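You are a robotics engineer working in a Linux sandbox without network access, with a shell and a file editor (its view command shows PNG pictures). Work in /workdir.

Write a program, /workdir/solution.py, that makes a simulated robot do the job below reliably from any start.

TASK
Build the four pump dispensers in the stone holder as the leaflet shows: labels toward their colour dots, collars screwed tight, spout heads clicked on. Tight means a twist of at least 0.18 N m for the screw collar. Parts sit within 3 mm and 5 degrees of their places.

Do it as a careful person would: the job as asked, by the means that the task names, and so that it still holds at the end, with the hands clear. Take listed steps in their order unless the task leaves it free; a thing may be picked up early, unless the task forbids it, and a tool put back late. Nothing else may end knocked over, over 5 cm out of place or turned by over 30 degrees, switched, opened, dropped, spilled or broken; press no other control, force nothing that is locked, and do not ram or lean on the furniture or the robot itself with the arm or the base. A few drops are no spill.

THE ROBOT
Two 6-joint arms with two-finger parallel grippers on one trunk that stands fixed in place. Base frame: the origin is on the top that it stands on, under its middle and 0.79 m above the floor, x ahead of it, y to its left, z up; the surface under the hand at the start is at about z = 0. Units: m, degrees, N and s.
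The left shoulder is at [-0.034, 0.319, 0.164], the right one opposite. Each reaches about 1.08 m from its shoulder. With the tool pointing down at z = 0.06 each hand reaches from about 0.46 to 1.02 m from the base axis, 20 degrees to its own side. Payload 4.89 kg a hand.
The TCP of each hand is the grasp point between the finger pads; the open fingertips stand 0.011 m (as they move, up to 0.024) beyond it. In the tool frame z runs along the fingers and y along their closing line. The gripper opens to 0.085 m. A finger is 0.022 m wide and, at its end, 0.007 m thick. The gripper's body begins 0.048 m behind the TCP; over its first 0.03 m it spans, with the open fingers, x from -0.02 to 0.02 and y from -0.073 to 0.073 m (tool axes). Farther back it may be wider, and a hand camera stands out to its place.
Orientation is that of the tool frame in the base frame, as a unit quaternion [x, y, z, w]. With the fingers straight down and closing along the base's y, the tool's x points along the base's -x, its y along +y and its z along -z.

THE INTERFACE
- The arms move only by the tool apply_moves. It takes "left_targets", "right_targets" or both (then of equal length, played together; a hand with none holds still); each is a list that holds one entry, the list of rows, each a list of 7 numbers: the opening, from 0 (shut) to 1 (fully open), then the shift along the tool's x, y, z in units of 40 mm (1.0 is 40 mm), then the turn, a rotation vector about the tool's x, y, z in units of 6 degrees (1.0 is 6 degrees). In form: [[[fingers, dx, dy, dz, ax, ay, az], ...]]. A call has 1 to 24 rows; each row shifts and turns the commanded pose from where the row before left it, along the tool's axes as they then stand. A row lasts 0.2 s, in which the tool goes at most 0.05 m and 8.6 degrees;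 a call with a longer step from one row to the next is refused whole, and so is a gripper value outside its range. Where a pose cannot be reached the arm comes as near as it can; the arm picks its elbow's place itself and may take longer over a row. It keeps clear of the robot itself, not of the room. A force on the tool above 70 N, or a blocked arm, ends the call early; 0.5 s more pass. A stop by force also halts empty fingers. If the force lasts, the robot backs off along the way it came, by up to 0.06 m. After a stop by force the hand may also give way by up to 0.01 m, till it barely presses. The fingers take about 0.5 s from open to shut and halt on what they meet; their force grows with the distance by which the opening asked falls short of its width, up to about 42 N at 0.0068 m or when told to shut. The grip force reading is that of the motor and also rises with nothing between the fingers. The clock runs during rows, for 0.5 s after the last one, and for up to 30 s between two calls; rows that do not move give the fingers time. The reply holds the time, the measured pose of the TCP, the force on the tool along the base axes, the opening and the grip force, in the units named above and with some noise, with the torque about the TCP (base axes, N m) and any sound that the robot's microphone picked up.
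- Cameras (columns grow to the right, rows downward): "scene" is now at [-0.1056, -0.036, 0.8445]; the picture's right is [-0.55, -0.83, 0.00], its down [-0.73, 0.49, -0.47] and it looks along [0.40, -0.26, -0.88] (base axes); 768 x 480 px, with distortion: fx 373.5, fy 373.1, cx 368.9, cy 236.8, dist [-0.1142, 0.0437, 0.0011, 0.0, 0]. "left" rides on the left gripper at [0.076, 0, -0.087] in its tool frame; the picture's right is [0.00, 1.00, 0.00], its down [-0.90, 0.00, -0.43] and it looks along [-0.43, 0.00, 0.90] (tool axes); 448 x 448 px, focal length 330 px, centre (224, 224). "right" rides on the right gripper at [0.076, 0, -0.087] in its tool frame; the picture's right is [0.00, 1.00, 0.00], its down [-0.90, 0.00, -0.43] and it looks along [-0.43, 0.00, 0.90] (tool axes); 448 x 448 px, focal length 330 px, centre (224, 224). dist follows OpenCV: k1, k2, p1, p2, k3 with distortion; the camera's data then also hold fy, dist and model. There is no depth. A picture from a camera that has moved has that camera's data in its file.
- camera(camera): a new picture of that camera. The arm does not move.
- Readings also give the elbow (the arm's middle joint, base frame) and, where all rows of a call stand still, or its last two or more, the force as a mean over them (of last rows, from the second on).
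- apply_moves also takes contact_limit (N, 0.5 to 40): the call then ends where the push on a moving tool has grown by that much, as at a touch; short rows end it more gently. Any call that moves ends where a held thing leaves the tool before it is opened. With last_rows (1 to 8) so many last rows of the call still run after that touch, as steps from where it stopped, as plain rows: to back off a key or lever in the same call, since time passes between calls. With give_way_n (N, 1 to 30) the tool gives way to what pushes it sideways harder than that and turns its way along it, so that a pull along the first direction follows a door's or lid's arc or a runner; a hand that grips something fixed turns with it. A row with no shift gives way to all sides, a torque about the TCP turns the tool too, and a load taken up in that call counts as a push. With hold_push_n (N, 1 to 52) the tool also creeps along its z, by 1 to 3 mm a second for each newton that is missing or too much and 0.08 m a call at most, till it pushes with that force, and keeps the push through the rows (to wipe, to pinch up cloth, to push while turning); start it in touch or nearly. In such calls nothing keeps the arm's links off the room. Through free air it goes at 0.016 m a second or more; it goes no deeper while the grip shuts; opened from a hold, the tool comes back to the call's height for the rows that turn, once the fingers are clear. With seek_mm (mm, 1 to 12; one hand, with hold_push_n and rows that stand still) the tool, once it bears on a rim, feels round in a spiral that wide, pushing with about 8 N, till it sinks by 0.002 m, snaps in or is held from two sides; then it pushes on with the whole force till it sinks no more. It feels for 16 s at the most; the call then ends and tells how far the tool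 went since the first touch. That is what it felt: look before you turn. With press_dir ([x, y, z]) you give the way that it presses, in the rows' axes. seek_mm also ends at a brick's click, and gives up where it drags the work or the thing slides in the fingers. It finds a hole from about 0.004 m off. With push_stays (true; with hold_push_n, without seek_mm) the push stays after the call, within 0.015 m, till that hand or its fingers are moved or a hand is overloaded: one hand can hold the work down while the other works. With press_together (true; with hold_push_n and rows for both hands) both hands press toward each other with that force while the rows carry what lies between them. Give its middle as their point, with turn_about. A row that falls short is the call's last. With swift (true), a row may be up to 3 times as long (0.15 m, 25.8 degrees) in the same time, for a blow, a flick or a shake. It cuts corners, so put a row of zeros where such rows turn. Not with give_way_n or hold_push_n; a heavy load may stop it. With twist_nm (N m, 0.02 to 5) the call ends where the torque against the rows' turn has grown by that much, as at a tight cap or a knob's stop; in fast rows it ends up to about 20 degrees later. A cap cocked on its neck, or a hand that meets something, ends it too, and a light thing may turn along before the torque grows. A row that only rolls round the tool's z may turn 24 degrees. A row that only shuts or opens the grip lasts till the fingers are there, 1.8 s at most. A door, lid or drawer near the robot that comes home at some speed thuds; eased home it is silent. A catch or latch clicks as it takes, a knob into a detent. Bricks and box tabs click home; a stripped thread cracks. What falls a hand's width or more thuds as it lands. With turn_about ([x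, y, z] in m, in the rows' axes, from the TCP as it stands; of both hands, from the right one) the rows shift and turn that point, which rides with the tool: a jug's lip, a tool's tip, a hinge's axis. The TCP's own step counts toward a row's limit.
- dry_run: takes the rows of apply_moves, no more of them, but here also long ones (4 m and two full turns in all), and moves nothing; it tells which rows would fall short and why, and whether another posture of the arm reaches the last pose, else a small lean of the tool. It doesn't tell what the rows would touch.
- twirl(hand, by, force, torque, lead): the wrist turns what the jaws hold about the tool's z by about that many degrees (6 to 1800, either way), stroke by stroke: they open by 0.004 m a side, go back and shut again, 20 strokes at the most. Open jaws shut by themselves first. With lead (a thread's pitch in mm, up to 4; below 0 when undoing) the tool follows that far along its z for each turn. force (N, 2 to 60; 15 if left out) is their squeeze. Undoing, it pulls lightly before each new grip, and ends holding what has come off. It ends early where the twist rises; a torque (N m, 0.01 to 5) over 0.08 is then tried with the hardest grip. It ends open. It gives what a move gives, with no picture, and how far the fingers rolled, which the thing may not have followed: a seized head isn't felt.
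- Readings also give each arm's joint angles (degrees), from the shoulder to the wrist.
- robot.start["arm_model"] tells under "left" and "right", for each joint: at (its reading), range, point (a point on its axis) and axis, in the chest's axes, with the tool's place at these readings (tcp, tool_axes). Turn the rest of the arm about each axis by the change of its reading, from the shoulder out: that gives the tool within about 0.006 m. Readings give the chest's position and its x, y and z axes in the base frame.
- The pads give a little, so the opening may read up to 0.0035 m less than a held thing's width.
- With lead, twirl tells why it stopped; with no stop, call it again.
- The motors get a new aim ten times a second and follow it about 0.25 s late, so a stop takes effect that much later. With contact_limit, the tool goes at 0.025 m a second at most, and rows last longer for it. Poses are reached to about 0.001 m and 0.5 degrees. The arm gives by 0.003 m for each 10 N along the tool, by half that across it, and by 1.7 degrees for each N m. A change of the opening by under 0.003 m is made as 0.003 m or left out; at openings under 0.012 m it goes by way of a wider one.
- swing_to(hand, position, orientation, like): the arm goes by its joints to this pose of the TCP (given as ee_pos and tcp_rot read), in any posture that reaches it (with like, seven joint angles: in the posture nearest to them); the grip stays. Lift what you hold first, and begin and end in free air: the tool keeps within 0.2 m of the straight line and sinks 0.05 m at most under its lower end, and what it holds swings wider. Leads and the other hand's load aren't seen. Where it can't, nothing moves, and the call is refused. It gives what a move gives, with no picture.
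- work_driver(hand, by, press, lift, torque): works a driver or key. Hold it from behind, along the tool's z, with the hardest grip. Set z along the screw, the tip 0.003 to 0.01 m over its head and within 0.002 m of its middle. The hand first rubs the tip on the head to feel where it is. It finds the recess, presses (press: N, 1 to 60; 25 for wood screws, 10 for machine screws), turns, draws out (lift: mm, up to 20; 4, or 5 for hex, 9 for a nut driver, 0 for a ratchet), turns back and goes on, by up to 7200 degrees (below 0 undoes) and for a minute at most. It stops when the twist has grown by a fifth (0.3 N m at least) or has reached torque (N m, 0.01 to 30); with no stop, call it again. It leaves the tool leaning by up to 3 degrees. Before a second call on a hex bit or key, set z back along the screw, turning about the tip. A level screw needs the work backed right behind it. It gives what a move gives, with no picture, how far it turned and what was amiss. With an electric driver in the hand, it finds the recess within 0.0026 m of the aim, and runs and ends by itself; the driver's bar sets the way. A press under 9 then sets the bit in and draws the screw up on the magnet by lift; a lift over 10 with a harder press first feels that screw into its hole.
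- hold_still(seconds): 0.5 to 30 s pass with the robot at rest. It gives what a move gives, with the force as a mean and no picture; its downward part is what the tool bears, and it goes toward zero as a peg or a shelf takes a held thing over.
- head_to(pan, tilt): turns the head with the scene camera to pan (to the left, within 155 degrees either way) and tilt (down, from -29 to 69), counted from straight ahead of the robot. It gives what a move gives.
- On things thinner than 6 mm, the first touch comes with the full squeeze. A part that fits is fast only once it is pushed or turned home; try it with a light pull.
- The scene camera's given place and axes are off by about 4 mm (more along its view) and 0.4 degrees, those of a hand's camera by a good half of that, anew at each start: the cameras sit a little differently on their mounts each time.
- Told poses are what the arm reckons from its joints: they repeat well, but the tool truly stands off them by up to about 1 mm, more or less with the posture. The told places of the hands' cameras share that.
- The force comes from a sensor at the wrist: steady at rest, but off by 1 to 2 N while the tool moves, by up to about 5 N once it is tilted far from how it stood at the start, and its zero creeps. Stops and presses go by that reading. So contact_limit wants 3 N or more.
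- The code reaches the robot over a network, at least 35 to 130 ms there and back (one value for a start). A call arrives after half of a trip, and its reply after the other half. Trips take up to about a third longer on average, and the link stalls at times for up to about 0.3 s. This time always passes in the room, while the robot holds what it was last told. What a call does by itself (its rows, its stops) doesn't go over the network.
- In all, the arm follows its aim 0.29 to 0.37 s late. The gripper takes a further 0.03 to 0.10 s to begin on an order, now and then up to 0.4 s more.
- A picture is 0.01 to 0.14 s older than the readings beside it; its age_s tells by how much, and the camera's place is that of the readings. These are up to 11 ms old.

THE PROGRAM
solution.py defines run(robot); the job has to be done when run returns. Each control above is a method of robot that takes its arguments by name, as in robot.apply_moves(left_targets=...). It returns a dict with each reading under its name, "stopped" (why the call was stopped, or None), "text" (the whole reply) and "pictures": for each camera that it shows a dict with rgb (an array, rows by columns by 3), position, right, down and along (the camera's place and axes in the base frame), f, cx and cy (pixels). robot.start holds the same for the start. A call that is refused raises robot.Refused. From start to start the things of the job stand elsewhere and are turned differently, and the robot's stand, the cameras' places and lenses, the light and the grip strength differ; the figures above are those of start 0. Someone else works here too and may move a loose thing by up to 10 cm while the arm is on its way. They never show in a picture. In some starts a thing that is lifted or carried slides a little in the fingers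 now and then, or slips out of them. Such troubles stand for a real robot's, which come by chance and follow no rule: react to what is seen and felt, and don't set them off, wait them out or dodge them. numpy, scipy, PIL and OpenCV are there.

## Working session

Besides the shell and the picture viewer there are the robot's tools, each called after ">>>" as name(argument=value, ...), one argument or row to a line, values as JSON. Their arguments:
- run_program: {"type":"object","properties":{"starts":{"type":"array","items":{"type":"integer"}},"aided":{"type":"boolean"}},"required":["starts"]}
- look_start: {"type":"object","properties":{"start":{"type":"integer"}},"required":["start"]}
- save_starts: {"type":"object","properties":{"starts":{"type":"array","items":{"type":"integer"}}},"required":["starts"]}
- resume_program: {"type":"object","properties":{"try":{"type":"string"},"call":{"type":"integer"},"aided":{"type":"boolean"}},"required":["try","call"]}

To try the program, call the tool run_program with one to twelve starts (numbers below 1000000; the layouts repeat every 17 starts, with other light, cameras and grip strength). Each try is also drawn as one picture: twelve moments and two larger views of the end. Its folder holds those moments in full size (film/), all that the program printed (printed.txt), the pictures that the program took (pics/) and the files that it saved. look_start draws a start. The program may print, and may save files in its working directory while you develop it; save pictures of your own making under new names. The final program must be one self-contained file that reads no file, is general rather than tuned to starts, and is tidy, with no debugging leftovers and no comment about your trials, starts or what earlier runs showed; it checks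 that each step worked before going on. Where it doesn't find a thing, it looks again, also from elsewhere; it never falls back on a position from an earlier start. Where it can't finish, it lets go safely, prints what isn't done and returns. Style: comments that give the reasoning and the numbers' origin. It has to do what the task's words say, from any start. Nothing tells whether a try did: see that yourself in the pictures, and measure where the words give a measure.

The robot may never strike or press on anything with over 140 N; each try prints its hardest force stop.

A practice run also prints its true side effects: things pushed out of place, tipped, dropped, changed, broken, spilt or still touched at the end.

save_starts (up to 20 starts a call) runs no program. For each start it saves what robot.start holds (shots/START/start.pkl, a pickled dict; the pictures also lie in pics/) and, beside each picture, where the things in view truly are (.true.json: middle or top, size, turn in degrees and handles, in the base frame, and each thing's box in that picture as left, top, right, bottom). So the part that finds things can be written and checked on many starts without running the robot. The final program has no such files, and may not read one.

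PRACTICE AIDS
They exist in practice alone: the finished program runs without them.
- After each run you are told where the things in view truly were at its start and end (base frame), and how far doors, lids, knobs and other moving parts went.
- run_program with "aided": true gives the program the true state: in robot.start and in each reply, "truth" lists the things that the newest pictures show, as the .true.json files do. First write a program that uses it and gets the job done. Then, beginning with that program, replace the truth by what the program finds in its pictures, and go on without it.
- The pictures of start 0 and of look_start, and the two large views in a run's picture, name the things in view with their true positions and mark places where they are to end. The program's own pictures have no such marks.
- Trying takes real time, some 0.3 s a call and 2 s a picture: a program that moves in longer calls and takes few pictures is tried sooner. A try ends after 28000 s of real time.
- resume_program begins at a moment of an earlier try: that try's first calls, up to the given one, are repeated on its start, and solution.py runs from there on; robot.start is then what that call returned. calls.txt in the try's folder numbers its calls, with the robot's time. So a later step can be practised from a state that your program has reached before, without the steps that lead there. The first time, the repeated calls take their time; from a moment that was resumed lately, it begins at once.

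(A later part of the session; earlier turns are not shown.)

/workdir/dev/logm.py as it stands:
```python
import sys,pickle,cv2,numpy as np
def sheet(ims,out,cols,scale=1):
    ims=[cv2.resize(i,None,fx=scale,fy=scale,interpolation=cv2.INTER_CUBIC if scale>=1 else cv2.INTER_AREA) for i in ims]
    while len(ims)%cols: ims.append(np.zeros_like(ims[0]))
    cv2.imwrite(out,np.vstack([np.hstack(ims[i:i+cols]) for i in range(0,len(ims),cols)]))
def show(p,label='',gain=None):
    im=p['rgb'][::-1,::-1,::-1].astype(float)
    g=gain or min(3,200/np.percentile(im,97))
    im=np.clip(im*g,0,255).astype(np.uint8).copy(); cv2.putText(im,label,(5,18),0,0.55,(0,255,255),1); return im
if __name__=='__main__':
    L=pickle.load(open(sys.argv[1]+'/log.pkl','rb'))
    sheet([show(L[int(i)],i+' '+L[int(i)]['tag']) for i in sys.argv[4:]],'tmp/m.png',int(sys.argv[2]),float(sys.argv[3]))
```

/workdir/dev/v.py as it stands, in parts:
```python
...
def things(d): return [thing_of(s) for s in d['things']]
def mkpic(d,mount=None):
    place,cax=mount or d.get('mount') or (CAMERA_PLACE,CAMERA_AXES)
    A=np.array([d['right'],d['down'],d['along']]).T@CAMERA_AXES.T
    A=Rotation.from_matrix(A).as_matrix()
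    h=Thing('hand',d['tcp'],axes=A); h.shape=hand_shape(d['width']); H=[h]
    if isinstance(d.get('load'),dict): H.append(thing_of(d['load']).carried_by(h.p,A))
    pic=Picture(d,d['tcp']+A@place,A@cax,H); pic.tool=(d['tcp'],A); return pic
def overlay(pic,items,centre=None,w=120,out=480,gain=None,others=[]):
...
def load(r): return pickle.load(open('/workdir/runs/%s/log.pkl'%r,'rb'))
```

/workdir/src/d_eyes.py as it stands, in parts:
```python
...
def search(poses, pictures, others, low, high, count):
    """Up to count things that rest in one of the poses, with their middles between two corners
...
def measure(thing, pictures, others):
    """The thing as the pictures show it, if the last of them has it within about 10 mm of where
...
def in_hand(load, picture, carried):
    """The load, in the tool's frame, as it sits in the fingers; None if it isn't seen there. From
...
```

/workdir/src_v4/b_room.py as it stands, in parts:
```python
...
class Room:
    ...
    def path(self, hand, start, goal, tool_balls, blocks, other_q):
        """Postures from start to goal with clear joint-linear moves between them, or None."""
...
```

>>> run_program(
  starts=[2,4,6,8],
  aided=true,
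)

```text
start 2: the program ran to its end; ended at 1483 s after 690 calls; force stops 0; side effects: none; picture: runs/025_start2/film.png
truly, at the start (base frame, m): stone holder middle [0.275, -0.221, 0.016], turned -175.0 degrees; square bottle middle [0.42, -0.021, 0.053], turned -90.0 degrees; square bottle middle [0.282, 0.123, 0.047], turned -180.0 degrees; square bottle middle [0.42, 0.057, 0.053], turned -90.0 degrees; square bottle middle [0.343, -0.021, 0.053], turned -90.0 degrees; dip tube pump middle [0.338, -0.493, 0.06], turned -90.0 degrees; dip tube pump middle [0.404, -0.493, 0.06], turned -90.0 degrees; spout head middle [0.2, 0.108, 0.01], turned -45.0 degrees; screw collar middle [0.289, -0.436, 0.015], turned -164.0 degrees; spout head middle [0.262, 0.004, 0.016], turned -88.0 degrees; screw collar middle [0.352, -0.574, 0.009], turned -79.0 degrees; spout head middle [0.177, 0.032, 0.016], turned -73.0 degrees; screw collar middle [0.404, -0.435, 0.015], turned -90.0 degrees; spout head middle [0.232, -0.106, 0.01], turned 61.0 degrees; flip lid middle [0.535, 0.002, 0.179], turned to -0.0 degrees (shut 0.0, open 150.0); bottle cap middle [0.561, -0.124, 0.15], turned -87.0 degrees
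truly, at the end (base frame, m): stone holder middle [0.275, -0.221, 0.016], turned -175.0 degrees; square bottle middle [0.377, -0.213, 0.057], turned -176.0 degrees; square bottle middle [0.278, -0.218, 0.054], turned -78.0 degrees; square bottle middle [0.416, -0.092, 0.028], turned 15.0 degrees; square bottle middle [0.173, -0.229, 0.057], turned -175.0 degrees; dip tube pump middle [0.206, -0.493, 0.06], turned -90.0 degrees; dip tube pump middle [0.173, -0.229, 0.084], turned -13.0 degrees; screw collar middle [0.484, -0.427, 0.015], turned 7.0 degrees; spout head middle [0.2, 0.108, 0.01], turned -45.0 degrees; screw collar middle [0.227, -0.22, 0.054], turned 93.0 degrees; spout head middle [0.313, -0.283, 0.008], turned -7.0 degrees; screw collar middle [0.377, -0.213, 0.108], turned -6.0 degrees; spout head middle [0.376, -0.203, 0.133], turned -176.0 degrees; screw collar middle [0.373, -0.001, 0.015], turned 4.0 degrees; spout head middle [0.232, -0.106, 0.01], turned 61.0 degrees; spray bottle middle [0.6, 0.5, 0.135], turned -75.0 degrees
truly, parts that move: flip lid turns from 0 (shut) to 150 (open) degrees: -0 at the start, -0 to -0 on the way, -0 at the end

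PICK #645 t1401 left head [271.5   4.5   6.3] y-86 heading 184 lean 0 cost 2 -> 0 head [ 376.  -211.5  122.5] y-175 cpu 322 real 1895
    measure pic[167] head moved [ 0.2 -0.5 -0.3] -1 sc 0.83 ERR [-0.3  0.6  0. ] 0
    feel #648 t1411 False off [-0.2  0.2 -0.9] f [-0.3  0.2  0.5] w 36.3
    measure pic[167, 168] head moved [ 0.  -0.1  0. ] 0 sc 0.78 ERR [-0.3  0.4  0. ] 1
    feel #651 t1414 False off [-0.2 -0.5 -0.1] f [-0.3  0.   0.4] w 36.3
    feel #653 t1417 False off [-0.6  0.4  0.5] f [-0.6  0.2  0.3] w 36.3
    in_hand pic169 moved [ 0.1  0.1 -0. ] turn [0.1 0.8 0.4] sc 0.71 ERR [-0.  -0.2  0.1] 0
      #657 t1425 apply_moves ['heard: thud']
DROP #657 t1425 head [ 380.2 -245.7  160.1] y-175
Trouble: a head slipped out of the fingers.
  TIDY #659 t1428 [ 380.2 -245.5  187.6]
  search head pic[170] 3s 
      head [ 322.5 -273.8   11.6] y-94 tilt87 sc 0.71
    TRUE [([200, 108, 10], 0), ([313, -283, 8], 90), ([177, 32, 16], 0)]
PICK #663 t1433 left head [186.9  35.2   6.3] y-72 heading 198 lean 0 cost 2 -> 0 head [ 376.  -211.5  122.5] y-175 cpu 328 real 1930
    measure pic[171] head moved [-0.5  0.  -0.3] -0 sc 0.78 ERR [-0.1  0.2  0. ] 0
    feel #666 t1448 False off [0.3 0.2 0.2] f [-0.3  0.3  0.5] w 35.7
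    measure pic[171, 172] head moved [-0.  -0.3 -0. ] -0 sc 0.74 ERR [-0.2  0.   0. ] 0
    feel #669 t1451 False off [-0.1 -0.5 -0.1] f [-0.1  0.   0.3] w 35.7
    feel #671 t1454 False off [-0.6  0.1  0.7] f [-0.5  0.   0.6] w 35.7
    in_hand pic173 moved [ 0.2  0.  -0. ] turn [0.1 0.4 1.3] sc 0.72 ERR [-0.   0.6 -1. ] 0 truetilt 1
    in_hand pic174 moved [-0.1  0.2 -0.2] turn [ 0.   0.8 -0.2] sc 0.78 ERR [-1.1 -0.7 -1. ] 0 truetilt 1
    measure pic[174] pump moved [-1.3  0.8  0. ] 0 sc 0.80 ERR [-1.1 -0.4 -0. ]
    feel #678 t1466 False off [ 0.4  0.4 -0.3] f [-0.5  0.1  0.4] w 20.1
    in_hand pic175 moved [0.1 0.  0. ] turn [-0.2 -0.2  0. ] sc 0.72 ERR [-0.5  0.1 -1.2] 1 truetilt 1
    feel #681 t1469 False off [-0.1 -0.6  0.8] f [0.2 0.6 0.3] w 20.1
    feel #683 t1472 True off [-0.7 -0.3 16.1] f [-0.1  0.  -0.1] w 20.1
      #684 t1473 apply_moves ['heard: snap']
    feel #684 t1473 True off [ 0.9 -0.4  7.8] f [-0.6  0.4  1.9] w 20.1
    measure pic[176] head moved [-0.1 -0.1  0. ] -0 sc 0.72 ERR [-1.1  0.5 -0.5] 1 truetilt 1
Not done: no collar in place 2; no head in place 2; no bottle in place 3; no pump in place 3; no collar in place 3; no head in place 3; no collar in place 4; no head in place 4.
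END #690 t1483 cpu 333 real 1997

start 4: the program ran to its end; ended at 1721 s after 768 calls; force stops 0; side effects: none; picture: runs/025_start4/film.png
truly, at the start (base frame, m): stone holder middle [0.327, -0.336, 0.016], turned 110.0 degrees; square bottle middle [0.42, -0.121, 0.053], turned -90.0 degrees; square bottle middle [0.343, -0.043, 0.053], turned -90.0 degrees; square bottle middle [0.42, -0.043, 0.053], turned -90.0 degrees; square bottle middle [0.324, -0.127, 0.053], turned 54.0 degrees; dip tube pump middle [0.206, -0.593, 0.06], turned -90.0 degrees; screw collar middle [0.225, -0.654, 0.009], turned -74.0 degrees; spout head middle [0.167, 0.014, 0.01], turned -26.0 degrees; spout head middle [0.258, -0.096, 0.016], turned -109.0 degrees; spout head middle [0.318, 0.013, 0.01], turned 85.0 degrees; screw collar middle [0.343, -0.66, 0.009], turned 167.0 degrees; spout head middle [0.201, -0.121, 0.016], turned -90.0 degrees; flip lid middle [0.535, -0.098, 0.179], turned to -0.0 degrees (shut 0.0, open 150.0); lotion bottle middle [0.535, -0.098, 0.087], turned -90.0 degrees; bottle cap middle [0.561, -0.224, 0.15], turned -87.0 degrees; lid middle [0.61, 0.1, 0.048], turned -60.0 degrees
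truly, at the end (base frame, m): stone holder middle [0.327, -0.336, 0.016], turned 110.0 degrees; square bottle middle [0.363, -0.432, 0.057], turned 110.0 degrees; square bottle middle [0.339, -0.367, 0.057], turned 109.0 degrees; square bottle middle [0.315, -0.305, 0.057], turned 110.0 degrees; square bottle middle [0.297, -0.254, 0.064], turned 110.0 degrees; dip tube pump middle [0.206, -0.593, 0.06], turned -90.0 degrees; dip tube pump middle [0.364, -0.433, 0.084], turned -41.0 degrees; dip tube pump middle [0.314, -0.305, 0.084], turned -29.0 degrees; dip tube pump middle [0.338, -0.367, 0.084], turned -60.0 degrees; screw collar middle [0.225, -0.654, 0.009], turned -74.0 degrees; spout head middle [0.23, 0.156, 0.012], turned -123.0 degrees; screw collar middle [0.339, -0.367, 0.108], turned -124.0 degrees; spout head middle [0.476, -0.419, 0.008], turned -59.0 degrees; screw collar middle [0.369, -0.435, 0.127], turned -65.0 degrees; spout head middle [0.325, -0.006, 0.018], turned -19.0 degrees; screw collar middle [0.363, -0.432, 0.108], turned -164.0 degrees
truly, parts that move: flip lid turns from 0 (shut) to 150 (open) degrees: -0 at the start, -0 to -0 on the way, -0 at the end; spray bottle trigger turns from 0 (shut) to 20 (open) degrees: -0 at the start, -0 to -0 on the way, -0 at the end; wipes lid turns from 0 (shut) to 172 (open) degrees: 163.2 at the start, 163.2 to 163.2 on the way, 163.2 at the end
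    3.2] y170 sc 0.83
    TRUE [([230, 156, 12], 82), ([346, -113, 16], 0), ([325, -6, 18], 174), ([429, -188, 8], 90)]
PICK #732 t1633 right head [ 345.6 -123.8    3.2] y170 heading 260 lean 0 cost 2 -> 0 head [ 363.2 -431.2  122.5] y110 cpu 358 real 2209
    measure pic[187] head moved [-2.4  0.8  2.8] 0 sc 0.90 ERR [-1.1 -0.2  0. ] -1
    feel #737 t1655 False off [ 1.1  0.7 -0.4] f [-0.2  0.3  0.4] w 36.4
    measure pic[187, 188] head moved [ 0.2 -0.1  0. ] 0 sc 0.83 ERR [-1.  -0.2  0. ] -1
    feel #740 t1659 False off [-0.3 -0.   0.3] f [0.2 0.4 0.5] w 36.4
    feel #742 t1662 False off [ 0.   0.2 -0.6] f [-0.8  1.  -0.8] w 36.4
    in_hand pic189 moved [ 0.1  0.3 -0. ] turn [ 0.5  0.9 -0.3] sc 0.80 ERR [-0.1  0.3 -1.2] -0 truetilt 1
      #746 t1668 apply_moves ['heard: thud']
DROP #746 t1668 head [ 395.5 -419.4  159.9] y110
Trouble: a head slipped out of the fingers.
  TIDY #748 t1670 [ 394.8 -419.8  186. ]
  search head pic[190] 2s 
  search head pic[191] 3s 
      head [ 466.  -599.2   13.9] y-175 tilt95 sc 0.71
    TRUE [([230, 156, 12], 82), ([476, -419, 8], 90), ([325, -6, 18], 174)]
    spots [[175, -339], [204, -429], [219, -69], [189, -384], [160, -294], [399, -84], [160, -204], [354, -99], [264, -84], [399, -39], [160, -249], [219, -114], [249, -39], [204, -309], [309, -99], [414, -264], [234, -384], [234, -339], [204, -264], [384, -129], [384, -234]]
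    spots [[175, -339], [204, -429], [219, -69], [189, -384], [160, -294], [399, -84], [160, -219], [354, -99], [264, -84], [204, -114], [399, -39], [249, -39], [414, -264], [204, -309], [309, -99], [219, -354], [189, -264], [249, -384], [384, -129], [384, -234]]
    spots [[175, -339], [219, -69], [204, -429], [189, -384], [160, -294], [399, -84], [160, -219], [354, -99], [264, -84], [399, -39], [219, -114], [249, -39], [309, -99], [219, -354], [204, -309], [249, -384], [399, -249], [189, -264], [414, -294], [384, -129]]
    spots [[175, -339], [204, -69], [204, -429], [189, -384], [399, -84], [160, -294], [160, -204], [249, -84], [354, -99], [204, -114], [234, -39], [399, -39], [219, -354], [414, -264], [204, -309], [309, -99], [160, -249], [249, -384], [204, -264], [384, -234], [384, -129]]
Trouble: no head is to be had.
  TIDY #764 t1713 [ 280.1 -252.   302.1]
Not done: no head in place 1; no collar in place 2; no head in place 2; no collar in place 3; no head in place 3; no bottle in place 4; no pump in place 4; no collar in place 4; no head in place 4.
END #768 t1721 cpu 380 real 2288

start 6: the program ran to its end; ended at 948 s after 464 calls; force stops 0; side effects: none; picture: runs/025_start6/film.png
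truly, at the start (base frame, m): stone holder middle [0.274, -0.235, 0.016], turned -92.0 degrees; square bottle middle [0.425, -0.031, 0.053], turned -136.0 degrees; square bottle middle [0.343, 0.057, 0.053], turned -90.0 degrees; square bottle middle [0.42, 0.057, 0.053], turned -90.0 degrees; square bottle middle [0.343, -0.021, 0.053], turned -90.0 degrees; dip tube pump middle [0.404, -0.493, 0.06], turned -90.0 degrees; spout head middle [0.282, 0.105, 0.01], turned 21.0 degrees; spout head middle [0.182, -0.146, 0.01], turned -86.0 degrees; screw collar middle [0.41, -0.567, 0.009], turned -79.0 degrees; spout head middle [0.167, 0.109, 0.01], turned 21.0 degrees; screw collar middle [0.403, -0.448, 0.015], turned -130.0 degrees; spout head middle [0.185, -0.055, 0.016], turned -37.0 degrees; flip lid middle [0.535, 0.002, 0.179], turned to -0.0 degrees (shut 0.0, open 150.0); bottle cap middle [0.561, -0.124, 0.15], turned -87.0 degrees; lotion bottle middle [0.535, 0.002, 0.087], turned -90.0 degrees; bottle cap middle [0.559, -0.243, 0.185], turned -88.0 degrees
truly, at the end (base frame, m): stone holder middle [0.274, -0.235, 0.016], turned -92.0 degrees; square bottle middle [0.277, -0.133, 0.057], turned -92.0 degrees; square bottle middle [0.275, -0.202, 0.057], turned -92.0 degrees; square bottle middle [0.272, -0.269, 0.057], turned -92.0 degrees; square bottle middle [0.269, -0.337, 0.057], turned -92.0 degrees; dip tube pump middle [0.271, -0.27, 0.084], turned -33.0 degrees; dip tube pump middle [0.269, -0.336, 0.084], turned 8.0 degrees; screw collar middle [0.269, -0.337, 0.108], turned 111.0 degrees; spout head middle [0.282, 0.105, 0.01], turned 21.0 degrees; screw collar middle [0.272, -0.269, 0.108], turned -33.0 degrees; spout head middle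 [0.264, -0.202, 0.134], turned -92.0 degrees; screw collar middle [0.277, -0.133, 0.108], turned -12.0 degrees; spout head middle [0.233, 0.214, 0.01], turned -38.0 degrees; screw collar middle [0.275, -0.202, 0.108], turned -32.0 degrees; spout head middle [0.267, -0.133, 0.133], turned -92.0 degrees; spray bottle middle [0.6, 0.5, 0.135], turned -75.0 degrees
truly, parts that move: flip lid turns from 0 (shut) to 150 (open) degrees: -0 at the start, -0 to -0 on the way, -0 at the end
1], [414, -178], [249, 46], [339, 46], [175, -193], [384, -283]]
    spots [[414, 31], [414, -13], [369, 1], [219, 1], [324, 1], [264, 1], [204, 46], [399, -133], [414, -238], [414, -328], [384, 61], [160, -118], [414, -283], [294, 31], [249, 46], [339, 46], [414, -178], [175, -193]]
Trouble: no head is to be had.
  TIDY #440 t908 [ 235.  -177.8  297. ]
    spots [[414, 31], [414, -13], [369, 1], [204, 16], [324, 1], [249, 1], [414, -328], [414, -238], [399, -133], [204, 61], [384, 61], [160, -118], [414, -193], [294, 31], [249, 46], [339, 46], [175, -208], [384, -268], [175, -163]]
    spots [[414, 31], [414, -13], [369, 1], [204, 16], [324, 1], [249, 1], [414, -223], [399, -133], [414, -328], [204, 61], [384, 61], [160, -118], [414, -178], [294, 31], [249, 46], [339, 46], [175, -193], [384, -283], [294, -28]]
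Trouble: no head is to be had.
  TIDY #445 t916 [ 234.8 -177.8  298.1]
    spots [[414, 31], [414, -13], [369, 1], [204, 1], [324, 1], [249, 1], [204, 46], [399, -133], [414, -328], [414, -223], [414, -178], [384, 61], [160, -118], [294, 31], [249, 46], [339, 46], [384, -268], [175, -193]]
    spots [[414, 31], [414, -13], [369, 1], [219, 1], [324, 1], [264, 1], [204, 46], [414, -328], [399, -133], [414, -178], [384, 61], [414, -223], [160, -118], [294, 31], [249, 46], [339, 46], [175, -193], [384, -283]]
Trouble: no head is to be had.
  TIDY #450 t924 [ 235.  -177.9  296.8]
    spots [[414, 31], [414, -13], [354, 1], [204, 1], [249, 1], [204, 46], [309, 1], [399, -133], [414, -238], [414, -328], [384, 61], [160, -118], [279, 31], [414, -178], [339, 46], [414, -283], [175, -208]]
    spots [[414, 31], [414, -13], [369, 1], [219, 1], [324, 1], [264, 1], [204, 46], [414, -223], [399, -133], [414, -328], [369, 46], [160, -118], [294, 31], [249, 46], [414, -178], [414, -283], [175, -193]]
Trouble: no head is to be had.
  TIDY #455 t931 [ 235.2 -177.1  296.9]
    spots [[414, 31], [414, -13], [204, 16], [369, 1], [414, -223], [324, 1], [249, 1], [399, -133], [414, -178], [204, 61], [414, -328], [160, -118], [384, 61], [294, 31], [249, 46], [339, 46], [175, -193], [384, -298]]
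    spots [[414, 31], [414, -13], [204, 1], [369, 1], [324, 1], [249, 1], [204, 46], [399, -133], [414, -238], [414, -328], [160, -118], [384, 61], [294, 31], [414, -193], [249, 46], [339, 46], [175, -193], [384, -283], [279, -28]]
Trouble: no head is to be had.
  TIDY #460 t938 [ 234.9 -177.1  297.2]
Not done: no head in place 3; no head in place 4.
END #464 t948 cpu 218 real 1356

start 8: the program ran to its end; ended at 663 s after 345 calls; force stops 0; side effects: none; picture: runs/025_start8/film.png
truly, at the start (base frame, m): stone holder middle [0.333, -0.136, 0.016], turned -62.0 degrees; square bottle middle [0.416, 0.093, 0.053], turned -88.0 degrees; square bottle middle [0.337, 0.168, 0.053], turned -88.0 degrees; square bottle middle [0.414, 0.171, 0.053], turned -88.0 degrees; square bottle middle [0.339, 0.09, 0.053], turned -88.0 degrees; dip tube pump middle [0.339, -0.391, 0.06], turned -88.0 degrees; dip tube pump middle [0.405, -0.389, 0.06], turned -88.0 degrees; spout head middle [0.266, 0.14, 0.016], turned 95.0 degrees; screw collar middle [0.296, -0.349, 0.015], turned 102.0 degrees; spout head middle [0.188, 0.037, 0.01], turned -167.0 degrees; screw collar middle [0.338, -0.484, 0.009], turned -95.0 degrees; spout head middle [0.178, 0.138, 0.016], turned -20.0 degrees; screw collar middle [0.392, -0.482, 0.009], turned -140.0 degrees; spout head middle [0.196, -0.19, 0.01], turned 154.0 degrees; bottle cap middle [0.559, -0.143, 0.185], turned -88.0 degrees; bottle cap middle [0.561, -0.024, 0.15], turned -87.0 degrees
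truly, at the end (base frame, m): stone holder middle [0.333, -0.136, 0.016], turned -62.0 degrees; square bottle middle [0.286, -0.046, 0.057], turned -63.0 degrees; square bottle middle [0.317, -0.107, 0.057], turned -64.0 degrees; square bottle middle [0.349, -0.166, 0.057], turned -65.0 degrees; square bottle middle [0.38, -0.226, 0.057], turned -64.0 degrees; dip tube pump middle [0.381, -0.225, 0.084], turned -80.0 degrees; dip tube pump middle [0.348, -0.165, 0.084], turned 8.0 degrees; dip tube pump middle [0.317, -0.106, 0.084], turned -42.0 degrees; screw collar middle [0.317, -0.107, 0.108], turned -155.0 degrees; spout head middle [0.308, -0.111, 0.133], turned -63.0 degrees; screw collar middle [0.286, -0.046, 0.108], turned 144.0 degrees; spout head middle [0.188, 0.037, 0.01], turned -167.0 degrees; screw collar middle [0.378, 0.005, 0.009], turned -123.0 degrees; spout head middle [0.178, 0.138, 0.016], turned -20.0 degrees; screw collar middle [0.387, -0.151, 0.041], turned -84.0 degrees; spout head middle [0.278, -0.052, 0.133], turned -62.0 degrees
truly, parts that move: flip lid turns from 0 (shut) to 150 (open) degrees: -0 at the start, -0 to -0 on the way, -0 at the end
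0.7 -0.1] f [0.1 0.2 0.8] w 36.4
    measure pic[82, 83] head moved [-0.   0.2 -0. ] -0 sc 0.83 ERR [-0.5  1.  -0. ] 0
    feel #301 t590 False off [ 0.4  0.3 -0.6] f [0.  0.6 0.3] w 36.4
    feel #303 t592 False off [-0.6 -0.4 -0.3] f [0.  0.9 0.3] w 36.4
    in_hand pic84 moved [-0.   0.3 -0.2] turn [-0.2  1.5 -0.3] sc 0.70 ERR [0.1 1.2 0.1] 1 truetilt 1
    in_hand pic85 moved [ 0.1  0.2 -0.4] turn [-0.1  0.2  0.2] sc 0.77 ERR [-0.5  0.1 -0.9] 1 truetilt 2
    measure pic[85] pump moved [ 0.4 -0.2  0. ] 0 sc 0.72 ERR [ 0.2  1.  -0. ]
    feel #310 t606 False off [ 0.5 -0.1 -0.1] f [-1.   0.6  0.4] w 19.9
    in_hand pic86 moved [ 0.   0.  -0.1] turn [-0.2  0.   0.1] sc 0.74 ERR [-0.1  0.6 -0.4] -0 truetilt 2
    feel #313 t609 False off [-0.2  0.1 -0.3] f [-1.1  0.8  0.8] w 19.9
    feel #314 t611 True off [-0.3  0.1 14.9] f [-0.1  0.6 -0.2] w 19.9
      #315 t612 apply_moves ['heard: snap']
    feel #315 t612 False off [ 0.7 -1.3  7.4] f [-1.9  2.1 16.5] w 19.9
    measure pic[87] head moved [-0.2 -0.2  0. ] 0 sc 0.76 ERR [-0.8  1.1 -0.5] 0 truetilt 1
PICK #318 t615 left head [254.9 139.5   6.9] y95 heading 185 lean 0 cost 3 -> 1 head [ 317.2 -105.7  122.5] y-62 cpu 142 real 937
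    measure pic[88] head moved [ 0.3  0.3 -0.9] -0 sc 0.86 ERR [-0.8  0.7  0. ] 0
    feel #321 t624 False off [-0.  -0.4 -0.5] f [-0.1  0.7  0.5] w 36.4
    measure pic[88, 89] head moved [-0.4 -0.3 -0. ] 0 sc 0.79 ERR [-1.2  0.4  0. ] 1
    feel #324 t627 False off [-0.6  0.2  0.3] f [-0.3 -0.2  0.8] w 36.4
    feel #326 t630 False off [-0.1 -0.7 -0.3] f [0.1 0.8 0.5] w 36.4
    in_hand pic90 moved [ 1.3  0.1 -0.1] turn [0.1 0.5 2.6] sc 0.77 ERR [ 0.3  0.6 -1.2] 0
    in_hand pic91 moved [-0.   0.1 -0.2] turn [0.4 0.3 0.2] sc 0.86 ERR [-0.8  0.2 -2.1] 0 truetilt 1
    measure pic[91] pump moved [-0.1 -1.2  0. ] 0 sc 0.69 ERR [-1.2 -0.2 -0. ]
    feel #333 t644 False off [ 0.1 -0.1 -0.7] f [-0.3  0.5  0.6] w 19.9
    in_hand pic92 moved [ 0.   0.1 -0. ] turn [ 0.3  0.3 -0. ] sc 0.84 ERR [-0.9  0.1 -2. ] 0 truetilt 1
    feel #336 t647 False off [ 0.2 -0.3  0.2] f [-0.9  0.   0.2] w 19.9
    feel #338 t650 True off [-0.1 -0.1 14.9] f [0.2 1.3 0.2] w 19.9
      #339 t652 apply_moves ['heard: snap']
    feel #339 t652 False off [0.3 0.1 6.9] f [-0.6  0.6 15.5] w 19.9
    measure pic[93] head moved [1.  0.6 0. ] -0 sc 0.89 ERR [-0.1  0.8 -0.5] 0 truetilt 1
Not done: no collar in place 3; no head in place 3; no collar in place 4; no head in place 4.
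END #345 t663 cpu 148 real 1004
```

```bash
cd /workdir; cat > dev/drops.sh <<'E'
#!/bin/bash
# drops.sh run : the story of the troubles only
sed -n '/^PICK/,$p' /workdir/runs/$1/printed.txt | grep -v "spots\|^    feel\|^    read\|^    in_hand.*moved\|^    measure.*moved\|snap\|TIDY\|heard: thud'\]$\|slipped out\|^    screw\|gauge" | sed 's/ cpu [0-9]* real [0-9]*//; s/heading/h/; s/   */  /g' | cut -c1-${2:-150} | uniq -c | sed 's/^ *1 //'
E
chmod +x dev/drops.sh; dev/drops.sh 025_start2 | head -90
```

```text
PICK #72 t233 left bottle [419.3 -21.1  6. ] y-88 h 182 lean 0 cost 9 -> 0 bottle [ 373.3 -212.  10. ] y-175
PICK #91 t272 left bottle [280.9 122.4  0. ] y180 h 180 lean 0 cost 2 -> 1 bottle [ 307.6 -218.4  10. ] y-175
PICK #111 t311 left bottle [421.4  58.2  4.8] y-90 h 90 lean 0 cost 3 -> 2 bottle [ 240.3 -224.  10. ] y-175
DROP #123 t334 bottle [358.2 -74.  146. ] y-126
  search bottle pic[40] 4s 
  bottle [ 358.8 -106.3  30.8] y-11 tilt95 sc 0.56
  TRUE [([376, -212, 57], 0), ([309, -219, 57], 0), ([404, -119, 22], 90), ([343, -21, 53], 0)]
PICK #129 t340 left bottle [343.2 -20.4  6.3] y-89 h 181 lean 0 cost 1 -> 3 bottle [ 172.6 -230.1  10. ] y-175
PICK #151 t398 left bottle [ 358.8 -106.3  30.8] y-11 tilt95 h 169 lean 0 cost 58 -> None bottle [346.1 -57.7  31.4] y79 tilt95
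  measure pic[47, 48] bottle [ 354.2 -110.4  37.1] y-9 tilt97 -> NONE ERR [-4.2  1.7  9.4] -1 truetilt 90
Trouble: a bottle is not where it was.
  search bottle pic[49] 5s 
  bottle [ 360.7 -112.  19.5] y-8 tilt87 sc 0.69
  TRUE [([376, -212, 57], 0), ([309, -219, 57], 0), ([404, -119, 22], 90), ([173, -229, 57], 0)]
PICK #161 t420 left bottle [ 360.7 -112.  19.5] y-8 tilt87 h 172 lean 0 cost 56 -> None bottle [337.1 -55.1  26.5] y67 tilt87
  QUARTER #175 t451
DROP #180 t459 bottle [336.1 -54.4  59. ] y66 tilt87
  search bottle pic[55] 5s 
  bottle [339.7 -53.  23.3] y67 tilt89 sc 0.73
  TRUE [([376, -212, 57], 0), ([309, -219, 57], 0), ([358, -11, 28], 90), ([173, -229, 57], 0)]
PICK #188 t475 left bottle [339.7 -53.  23.3] y67 tilt89 h 67 lean 0 cost 80 -> None bottle [204.  69.3  25.7] y-8 tilt89
DROP #200 t500 bottle [306.5 -33.8 155.8] y51 tilt91
  search bottle pic[60] 7s 
  bottle [318.1 -40.8  21.4] y54 tilt92 sc 0.64
  TRUE [([376, -212, 57], 0), ([309, -219, 57], 0), ([344, -1, 28], 90), ([173, -229, 57], 0)]
PICK #208 t518 left bottle [318.1 -40.8  21.4] y54 tilt92 h 54 lean 0 cost 41 -> None bottle [188.7 -70.7  30. ] y69 tilt92
  #219 t542 apply_moves ['stopped in row 8 (left hand): the held thing left the tool; the commanded pose is now the measured one', 'stopped in row 8 (
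  search bottle pic[65] 7s 
  bottle [ 410.2 -118.6  25.1] y97 tilt97 sc 0.64
  TRUE [([376, -212, 57], 0), ([309, -219, 57], 0), ([405, -70, 30], 79), ([173, -229, 57], 0)]
PICK #226 t558 left bottle [ 410.2 -118.6  25.1] y97 tilt97 h 97 lean 0 cost 88 -> None bottle [204.4  69.4  34.6] y-8 tilt97
  in_hand pic69 NONE ERR [-1.3  1.  -1.5] 180 truetilt 79
DROP #237 t581 bottle [ 409.7 -115.3  107.8] y97 tilt100
  search bottle pic[70] 5s 
  bottle [ 427.2 -135.9  31.1] y104 tilt99 sc 0.71
  TRUE [([376, -212, 57], 0), ([309, -219, 57], 0), ([416, -91, 28], 83), ([173, -229, 57], 0)]
Trouble: no bottle is to be had.
PICK #246 t597 right pump [ 336.7 -491.8  11. ] y0 h 140 lean 0 cost 0 -> 0 pump [ 376.  -211.5  33. ] y55
PICK #268 t642 right pump [ 403.  -492.1  9.6] y0 h 150 lean 0 cost 0 -> 1 pump [ 308.3 -217.4  33. ] y45
PICK #288 t678 right pump [ 270.9 -491.9  11.4] y0 h 120 lean 15 cost 12 -> 3 pump [ 172.8 -229.3  33. ] y85
PICK #308 t720 right collar [ 350.1 -570.9  4.9] y0 h 130 lean 0 cost 0 -> 0 collar [ 376.  -211.5  91. ] y65
PICK #328 t756 right collar [ 403.8 -434.5  6.7] y0 h 110 lean 0 cost 1 -> 1 collar [ 308.3 -217.4  91. ] y85
DROP #340 t780 collar [ 363.2 -242.5  154.5] y71
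  search collar pic[95] 2s 
  collar [ 298.4 -281.4  18.4] y95 tilt99 sc 0.56
  TRUE [([289, -436, 15], 0), ([377, -213, 108], 0), ([261, -326, 9], 180)]
PICK #348 t798 left collar [ 289.9 -436.5  4.8] y0 h 230 lean 15 cost 14 -> 1 collar [ 308.3 -217.4  91. ] y-105
DROP #363 t829 collar [ 308.2 -218.5  139.8] y-105
  search collar pic[100] 1s 
  collar [ 427.6 -240.8  2.4] y0 sc 0.94
  TRUE [([206, -435, 15], 0), ([308, -218, 108], 0), ([377, -213, 108], 0), ([261, -326, 9], 180)]
PICK #369 t835 left collar [ 205.5 -435.1  7.7] y0 h 220 lean 25 cost 22 -> 1 collar [ 308.3 -217.4  91. ] y-95
  measure pic[104] pump [ 307.7 -218.3  33. ] y45 -> NONE ERR [-0.3 -0.3 -0. ]
Once more: the place for a collar is not to be seen.
  measure pic[105] pump [ 307.7 -218.3  33. ] y45 -> NONE ERR [-0.3 -0.3 -0. ]
Once more: the place for a collar is not to be seen.
  measure pic[106] pump [ 307.7 -218.3  33. ] y45 -> NONE ERR [-0.3 -0.3 -0. ]
Once more: the place for a collar is not to be seen.
  measure pic[107] pump [ 307.7 -218.3  33. ] y45 -> NONE ERR [-0.3 -0.3 -0. ]
Trouble: the place for a collar is not to be seen.
PICK #399 t890 left collar [ 204.1 -434.9  6.1] y-0 h 220 lean 25 cost 22 -> 1 collar [ 308.3 -217.4  91. ] y-95
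  measure pic[112] pump [ 307.7 -218.3  33. ] y45 -> NONE ERR [-0.3 -0.3 -0. ]
Once more: the place for a collar is not to be seen.
  measure pic[113] pump [ 307.7 -218.3  33. ] y45 -> NONE ERR [-0.3 -0.3 -0. ]
Once more: the place for a collar is not to be seen.
  measure pic[114] pump [ 307.7 -218.3  33. ] y45 -> NONE ERR [-0.3 -0.3 -0. ]
Once more: the place for a collar is not to be seen.
  #426 t949 apply_moves ['the left tool went since the first touch: [0.0016, -0.0004, -0.0003]']
  seek #426 t949 [ 313.4 -224.3  145. ]
Trouble: a collar does not go in.
PICK #434 t966 left collar [ 203.3 -436.7  4.5] y-0 h 230 lean 25 cost 23 -> 1 collar [ 308.3 -217.4  91. ] y-105
DROP #446 t990 collar [ 328.1 -245.6  160.2] y-105
  search collar pic[120] 1s 
  collar [ 261.9 -325.5  21.7] y0 tilt180 sc 0.76
  TRUE [([484, -427, 15], 90), ([309, -218, 108], 0), ([377, -213, 108], 0), ([261, -326, 9], 180)]
PICK #458 t1012 left collar [ 261.9 -325.5  21.7] y0 tilt180 h 120 lean 0 cost 48 -> None collar [355.  -12.2  20. ] y135 tilt180
DROP #470 t1038 collar [ 359.9 -127.9  203.5] y67 tilt178
  search collar pic[127] 2s 
  collar [ 356.4 -141.1  23.1] y0 tilt180 sc 0.89
  TRUE [([309, -218, 108], 0), ([377, -213, 108], 0), ([358, -141, 9], 180)]
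PICK #482 t1060 left collar [ 356.4 -141.1  23.1] y0 tilt180 h 70 lean 0 cost 57 -> None collar [355.  -12.2  20. ] y180 tilt180
Trouble: the left arm finds no clear way.
PICK #506 t1115 left collar [ 356.7 -140.3  16.2] y0 tilt180 h 70 lean 0 cost 73 -> None collar [370.  2.8  20. ] y-180 tilt180
  QUARTER #521 t1151
  QUARTER #528 t1162
PICK #537 t1178 left collar [370.  1.5  7. ] y140 h 140 lean 0 cost 0 -> 1 collar [ 308.3 -217.4  91. ] y125
  measure pic[146] pump [ 307.2 -217.9  33. ] y45 -> NONE ERR [-0.8  0.1 -0. ]
Once more: the place for a collar is not to be seen.
  #559 t1231 apply_moves ['the left tool went since the first touch: [0.0002, -0.002, -0.0018]']
  seek #559 t1231 [ 307.8 -219.8  140.4]
```

```bash
cd /workdir; for r in runs/02[0145]_*; do echo "== $r picks $(grep -c ^PICK $r/printed.txt)"; awk '/^PICK/{k=$5; n++} /in_hand/{print n,k,$0} /held thing left/{print n,k,"SLIP",$1,$2}' $r/printed.txt | python3 -c "
import sys,re,numpy as np
for l in sys.stdin:
    m=re.search(r'moved \[(.*?)\] turn \[(.*?)\]',l)
    if not m: print('   ',l.strip()[:90]); continue
    a=np.array(m[1].split(),float); b=np.array(m[2].split(),float)
    if a[2]<-1.5 or abs(b).max()>4: print('   ',l.strip()[:140])
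"; done; grep -A12 "^PICK #208" runs/025_start2/printed.txt | cut -c1-330; grep -n "^\(71\|72\|73\)\b" runs/024_start14/calls.txt | cut -c1-200
```

```text
== runs/020_start0 picks 8
    8 pump     in_hand pic44 moved [-5.3 -2.3  0.4] turn [0.2 4.6 0.1] sc 0.54 ERR [-1.8 -0.8 -0.6]
    8 pump     in_hand pic45 moved [5.4 2.2 0.4] turn [-0.1 -4.4 -0. ] sc 0.63 ERR [-0.3  0.5  0.3] truetilt 6
    8 pump     in_hand pic46 moved [ 11.8   4.2 -28.5] turn [-0.1 -6.8 -0.1] sc 0.53 (no truth)
    8 pump     in_hand pic47 moved [ -4.3  -2.3 -28.7] turn [0.1 3.4 0.1] sc 0.54 (no truth)
== runs/020_start3 picks 16
== runs/021_start0 picks 16
== runs/021_start13 picks 20
    7 bottle     in_hand pic51 moved [-1.1 -0.2 -2.7] turn [ 0.3 -0.8 -0.6] sc 0.71 ERR [ 0.  -0.   0.5] 1 truetilt 1
== runs/024_start14 picks 17
    2 bottle SLIP #72 t195
    3 bottle     in_hand pic32 moved [-0.2  0.6 -5.6] turn [-0.2 -0.4  1.5] sc 0.80 ERR [ 1.1 -0.3  0.5] -1
== runs/024_start16 picks 16
    4 bottle     in_hand pic26 moved [ -0.1   0.2 -14. ] turn [-0.1  0.2  0.2] sc 0.84 ERR [ 0.4 -0.7 -0.6] -0 truetilt 1
== runs/024_start2 picks 0
== runs/024_start5 picks 17
    12 collar     in_hand pic65 moved [-1.3 -0.6 -0. ] turn [0.1 5.2 0. ] sc 0.81 ERR [-0.8 -0.1 -0.7] truetilt 1
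== runs/024_start7 picks 18
== runs/024_start9 picks 19
    1 bottle     in_hand pic10 moved [-0.3 -0.2 -4.1] turn [-0.2  0.2  0.2] sc 0.86 ERR [-0.5  0.1 -0.3] -1 truetilt 1
    6 bottle     in_hand pic33 moved [ 0.3  0.2 -2.4] turn [-0.2 -0.  -0. ] sc 0.81 ERR [ 0.3 -0.3 -0.2] -1
== runs/025_start2 picks 26
    2 bottle     in_hand pic35 moved [-0.  -0.  -2.8] turn [ 0.1 -0.  -0. ] sc 0.68 ERR [-0.9  0.4  0.7] -0
    8 bottle SLIP #219 t542
    9 bottle     in_hand pic69 NONE ERR [-1.3  1.  -1.5] 180 truetilt 79
== runs/025_start4 picks 26
    6 bottle     in_hand pic36 moved [ 0.8 -1.2 -3.7] turn [-0.  -0.8 -0.5] sc 0.72 ERR [ 0.8 -1.2 -0.7] 2
    20 head SLIP #541 t1158
    21 head SLIP #593 t1289
== runs/025_start6 picks 17
== runs/025_start8 picks 14
PICK #208 t518 left bottle [318.1 -40.8  21.4] y54 tilt92 heading 54 lean 0 cost 41 -> None bottle [188.7 -70.7  30. ] y69 tilt92 cpu 170 real 768
    measure pic[62] bottle moved [1.2 0.4 9. ] 1 sc 0.72 ERR [ 1.6 -1.4 -3.2] 2 truetilt 90
    feel #211 t530 False off [0.4 0.7 0.5] f [-0.1  0.   0.7] w 60.3
    measure pic[62, 63] bottle moved [-0.1  0.8  3.8] 1 sc 0.68 ERR [ 0.8 -0.5 -1.7] 3 truetilt 90
    feel #214 t534 False off [-0.1 -0.3 -0.3] f [-0.1 -0.3  0.4] w 60.3
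    feel #216 t538 False off [-0.8  0.2 -0.1] f [-0.2  0.6  0.3] w 60.3
    in_hand pic64 moved [-0.3  0.1 -0.6] turn [-0.3  0.6  0.1] sc 0.37 ERR [-0.9 -0.1 -1.8] 0 truetilt 90
      #219 t542 apply_moves ['stopped in row 8 (left hand): the held thing left the tool; the commanded pose is now the measured one', 'stopped in row 8 (left hand): the held thing left the tool; the commanded pose is now the measured one']
Trouble: a bottle slipped out of the fingers.
  TIDY #220 t543 [342.9  -2.7 170.7]
  search bottle pic[65] 7s 
      bottle [ 410.2 -118.6   25.1] y97 tilt97 sc 0.64
    TRUE [([376, -212, 57], 0), ([309, -219, 57], 0), ([405, -70, 30], 79), ([173, -229, 57], 0)]
71:71 192.0 s camera
72:72 194.6 s apply_moves
73:73 195.5 s apply_moves
```

```bash
cd /workdir; for s in 4 6 8; do echo == $s; dev/drops.sh 025_start$s 130 | grep -A4 "^DROP" | grep -v "^PICK\|^--" ; done
```

```text
== 4
DROP #57 t158 bottle [ 325.2 -225.7  160.2] y110
  search bottle pic[17] 5s 
  bottle [ 362.6 -219.6  23.5] y26 tilt90 sc 0.90
  TRUE [([363, -431, 57], 0), ([343, -43, 53], 0), ([420, -43, 53], 0), ([404, -199, 22], 90)]
DROP #76 t201 bottle [343.7 -42.1 127.7] y-91
  search bottle pic[21] 4s 
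  bottle [342.9 -41.7  5.4] y90 sc 0.68
  TRUE [([363, -431, 57], 0), ([342, -42, 53], 0), ([420, -43, 53], 0), ([404, -199, 22], 90)]
DROP #96 t243 bottle [ 386.3 -300.1  178.3] y162
  search bottle pic[26] 4s 
  bottle [ 388.7 -287.4  1.9] y79 sc 0.82
  TRUE [([363, -431, 57], 0), ([389, -288, 47], 0), ([420, -43, 53], 0), ([404, -199, 22], 90)]
DROP #161 t374 bottle [ 364.  -221.8  93.9] y27 tilt87
  search bottle pic[44] 5s 
  bottle [ 361.  -236.2  25.7] y29 tilt90 sc 0.95
  TRUE [([363, -431, 57], 0), ([339, -367, 57], 0), ([315, -304, 57], 0), ([402, -214, 22], 90)]
DROP #213 t482 bottle [ 292.3 -240.8  160. ] y110
  search bottle pic[57] 6s 
  bottle [ 251.1 -189.5  30.3] y0 tilt95 sc 0.51
  TRUE [([363, -431, 57], 0), ([339, -367, 57], 0), ([315, -306, 57], 1), ([297, -254, 64], 26)]
Trouble: no bottle is to be had.
DROP #313 t668 collar [ 372.2 -402.5  155.4] y43
  search collar pic[82] 1s 
  collar [ 443.5 -528.9  16.7] y0 tilt76 sc 0.70
  TRUE [([225, -654, 9], 0), ([282, -531, 15], 0), ([370, -432, 127], 27), ([362, -431, 108], 0)]
DROP #338 t728 collar [ 338.  -366.1  139.5] y70
  search collar pic[87] 2s 
  collar [ 362.1 -477.3  15.7] y-70 tilt75 sc 0.61
  TRUE [([225, -654, 9], 0), ([339, -367, 108], 0), ([370, -432, 127], 27), ([362, -431, 108], 0)]
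DROP #431 t885 head [333.3 -15.4 132.4] y87 tilt2
  search head pic[118] 3s 
  head [322.  -16.6  25.2] y-20 tilt180 sc 0.69
  TRUE [([167, 14, 10], 0), ([258, -96, 16], 0), ([325, -6, 18], 174), ([201, -121, 16], 0)]
DROP #746 t1668 head [ 395.5 -419.4  159.9] y110
  search head pic[190] 2s 
  search head pic[191] 3s 
  head [ 466.  -599.2  13.9] y-175 tilt95 sc 0.71
  TRUE [([230, 156, 12], 82), ([476, -419, 8], 90), ([325, -6, 18], 174)]
== 6
DROP #111 t256 pump [ 379.4 -394.6  142.8] y21
  search pump pic[30] 7s 
  pump [ 386.6 -385.4  2. ] y69 tilt83 sc 0.86
  TRUE [([272, -493, 60], 0), ([405, -339, 9], 82), ([404, -493, 60], 0)]
DROP #302 t657 head [192.7  58.9 153.8] y-10 tilt2
  search head pic[75] 2s 
  head [299.  120.5  12.2] y-94 tilt87 sc 0.53
  TRUE [([282, 105, 10], 0), ([182, -146, 10], 0), ([233, 214, 10], 180)]
== 8
DROP #187 t398 collar [284.9 -46.4 159.7] y78
  search collar pic[51] 2s 
  collar [210.6  57.9  19.7] y-88 tilt99 sc 0.81
  TRUE [([296, -349, 15], 0), ([378, 5, 9], 180), ([392, -482, 9], 0)]
DROP #228 t483 collar [ 369.4 -121.  156.9] y53
  search collar pic[60] 3s 
  collar [ 377.4 -125.3  16.9] y27 tilt85 sc 0.61
  TRUE [([286, -46, 108], 0), ([378, 5, 9], 180), ([387, -151, 41], 0)]
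```

```bash
cd /workdir; sed -n '/^PICK #5[0-2]/,/^PICK #6[0-3]/p' runs/025_start4/printed.txt | grep -v spots | cut -c1-170 | head -70
```

```text
PICK #527 t1125 right head [172.6  23.5  -1.2] y-11 heading 259 lean 0 cost 3 -> 0 head [ 363.2 -431.2  122.5] y110 cpu 227 real 1506
    measure pic[137] head moved [ 0.2 -0.6  1.3] 15 sc 0.83 ERR [-0.5 -0.2  0. ] -1
    feel #532 t1146 False off [ 0.8  1.3 -0.5] f [ 0.2  0.1 -0.5] w 36.4
    measure pic[137, 138] head moved [-0.1 -0.1 -0. ] -0 sc 0.83 ERR [-0.7 -0.2  0. ] -1
    feel #535 t1150 False off [ 0.4  0.1 -0.2] f [-0.3  0.3 -0.5] w 36.4
    feel #537 t1153 False off [-0.8  0.3  0.6] f [-0.2 -0.1  0. ] w 36.4
    in_hand pic139 moved [ 0.1  0.2 -0.1] turn [ 0.4  0.6 -0.4] sc 0.71 ERR [-0.5  0.   0. ] -0 truetilt 1
      #541 t1158 apply_moves ['stopped in row 4 (right hand): the held thing left the tool; the commanded pose is now the measured one', 'stopped in row 4 (right hand): t
Trouble: a head slipped out of the fingers.
  TIDY #542 t1159 [224.8 -13.5 165. ]
  search head pic[140] 3s 
  search head pic[141] 4s 
      head [245.2 152.8  12.6] y117 tilt87 sc 0.58
    TRUE [([230, 156, 12], 82), ([258, -96, 16], 0), ([325, -6, 18], 174), ([201, -121, 16], 0)]
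PICK #550 t1178 right head [ 211.5 -121.4    5.9] y-91 heading 179 lean 0 cost 3 -> 0 head [ 363.2 -431.2  122.5] y110 cpu 238 real 1556
    measure pic[142] head moved [-1.4  0.5  0.1] 0 sc 0.86 ERR [-0.9  0.2  0. ] -0
    feel #555 t1201 False off [ 0.7  0.2 -1.1] f [-0.1  0.2 -0.1] w 35.6
    measure pic[142, 143] head moved [0.2 0.1 0. ] 0 sc 0.82 ERR [-0.7  0.2  0. ] -0
    feel #558 t1204 False off [-0.1  0.3  0.2] f [-0.2  0.5  0.4] w 35.6
    feel #559 t1206 False off [-0.2 -0.  -0.2] f [-0.1  0.7  0.3] w 35.6
    in_hand pic144 moved [ 0.2  0.  -0.1] turn [-0.4  0.2  1.4] sc 0.82 ERR [-0.4  0.5 -1.1] -0
    in_hand pic145 moved [-0.1 -0.  -0.1] turn [-0.1  0.   0. ] sc 0.84 ERR [-0.5  0.5 -1.5] -0
    measure pic[145] pump [ 357.3 -432.6   33. ] y40 -> NONE ERR [-5.7 -1.6 -0. ]
Once more: the place for a head is not to be seen.
    in_hand pic146 moved [-0.  -0.1 -0.1] turn [-0.2 -0.1 -0. ] sc 0.85 ERR [-1.   0.2 -0.8] -0
    measure pic[146] pump [ 357.3 -432.6   33. ] y40 -> NONE ERR [-5.7 -1.6 -0. ]
Once more: the place for a head is not to be seen.
    in_hand pic147 moved [-0.   0.  -0.1] turn [ 0.1  0.1 -0.1] sc 0.83 ERR [-0.5  0.6 -0.6] 0
    measure pic[147] pump moved [-1.5  5.5  0. ] 0 sc 0.55 ERR [-7.2  3.9 -0. ]
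    feel #572 t1228 False off [-0.3 -0.8 -0.3] f [ 0.   0.3 -0.7] w 20.0
    in_hand pic148 moved [-0.1 -0.1 -0. ] turn [-0.1 -0.3  0.3] sc 0.83 ERR [-1.1  0.3 -1. ] -0
    feel #575 t1232 False off [-0.7 -0.1  0.2] f [0.3 0.5 0. ] w 20.0
    feel #577 t1234 True off [-0.1  0.6 21.3] f [0.2 0.4 0.8] w 20.0
    feel #578 t1235 True off [ 0.2 -0.2 23. ] f [0.  0.1 0. ] w 20.0
      #579 t1252 apply_moves ['the right tool went since the first touch: [-0.0009, -0.0023, 0.0003]']
    seek #579 t1252 [ 355.5 -428.9  163.8]
Once more: a head does not go in.
    in_hand pic149 moved [ 0.  -0.  -0.1] turn [-0.1  0.6 -0.2] sc 0.81 ERR [-1.   0.5 -0.9] 0
    measure pic[149] pump moved [5.6 0.1 0. ] 0 sc 0.62 ERR [-2.6  6.  -0. ]
    feel #584 t1259 False off [-1.   0.3  0.6] f [-0.2  0.3 -0.7] w 20.0
    in_hand pic150 moved [-0. -0.  0.] turn [-0.1 -0.2 -0. ] sc 0.86 ERR [-0.9  0.2 -0.6] 0 truetilt 1
    feel #587 t1262 False off [ 0.  -0.5  1.1] f [-0.4  0.5  1.3] w 20.0
    feel #589 t1265 True off [-0.3 -0.1 21.2] f [-1.2  0.7  0.5] w 20.0
    feel #590 t1266 True off [ 0.2 -0.1 23.1] f [-0.8  0.8  0.6] w 20.0
      #591 t1283 apply_moves ['the right tool went since the first touch: [-0.0015, -0.0018, 0.0003]']
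    seek #591 t1283 [ 360.7 -428.9  164.2]
Trouble: a head does not go in.
  TIDY #591 t1283 [ 360.7 -428.9  164.2]
      #593 t1289 apply_moves ['stopped in row 23 (right hand): the held thing left the tool; the commanded pose is now the measured one', 'stopped in row 23 (right hand):
Trouble: a head slipped out of the fingers.
  TIDY #594 t1290 [ 210.  -120.7  155.9]
  search head pic[151] 2s 
  search head pic[152] 2s 
  search head pic[153, 154, 155, 156, 157, 158, 159] 69s 
      head [ 416.3 -192.3    8.9] y60 tilt86 sc 0.77
    TRUE [([230, 156, 12], 82), ([258, -96, 16], 0), ([325, -6, 18], 174), ([429, -188, 8], 90)]
PICK #620 t1349 right head [267.5 -99.3   5.6] y-109 heading -19 lean 0 cost 3 -> 0 head [ 363.2 -431.2  122.5] y110 cpu 326 real 1856
```

```bash
cd /workdir; python3 - <<'E'
import sys; sys.path.insert(0,'/workdir/dev')
from v import *
ims=[]
def show(r,i,kind,p,axes=None):
    L=load(r); P=mkpic(L[i]); T=things(L[i+1]); t=min((t for t in T if t.kind==kind),key=lambda t:np.linalg.norm(t.p*1e3-p))
    ims.append(overlay(P,[(t,(0,255,0))],None,out=448)); ims.append(overlay(P,[(t,(0,255,0))],t.middle,90,out=448))
show('025_start4',82,'collar',[443,-529,17]); show('025_start4',87,'collar',[362,-477,16]); show('025_start6',75,'head',[299,120,12]); show('025_start8',51,'collar',[210,58,20]); show('025_start8',60,'collar',[377,-125,17]); show('025_start2',100,'collar',[427,-240,2])
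sheet(ims,'tmp/m.png',4)
E
```

```text
(no output)
```

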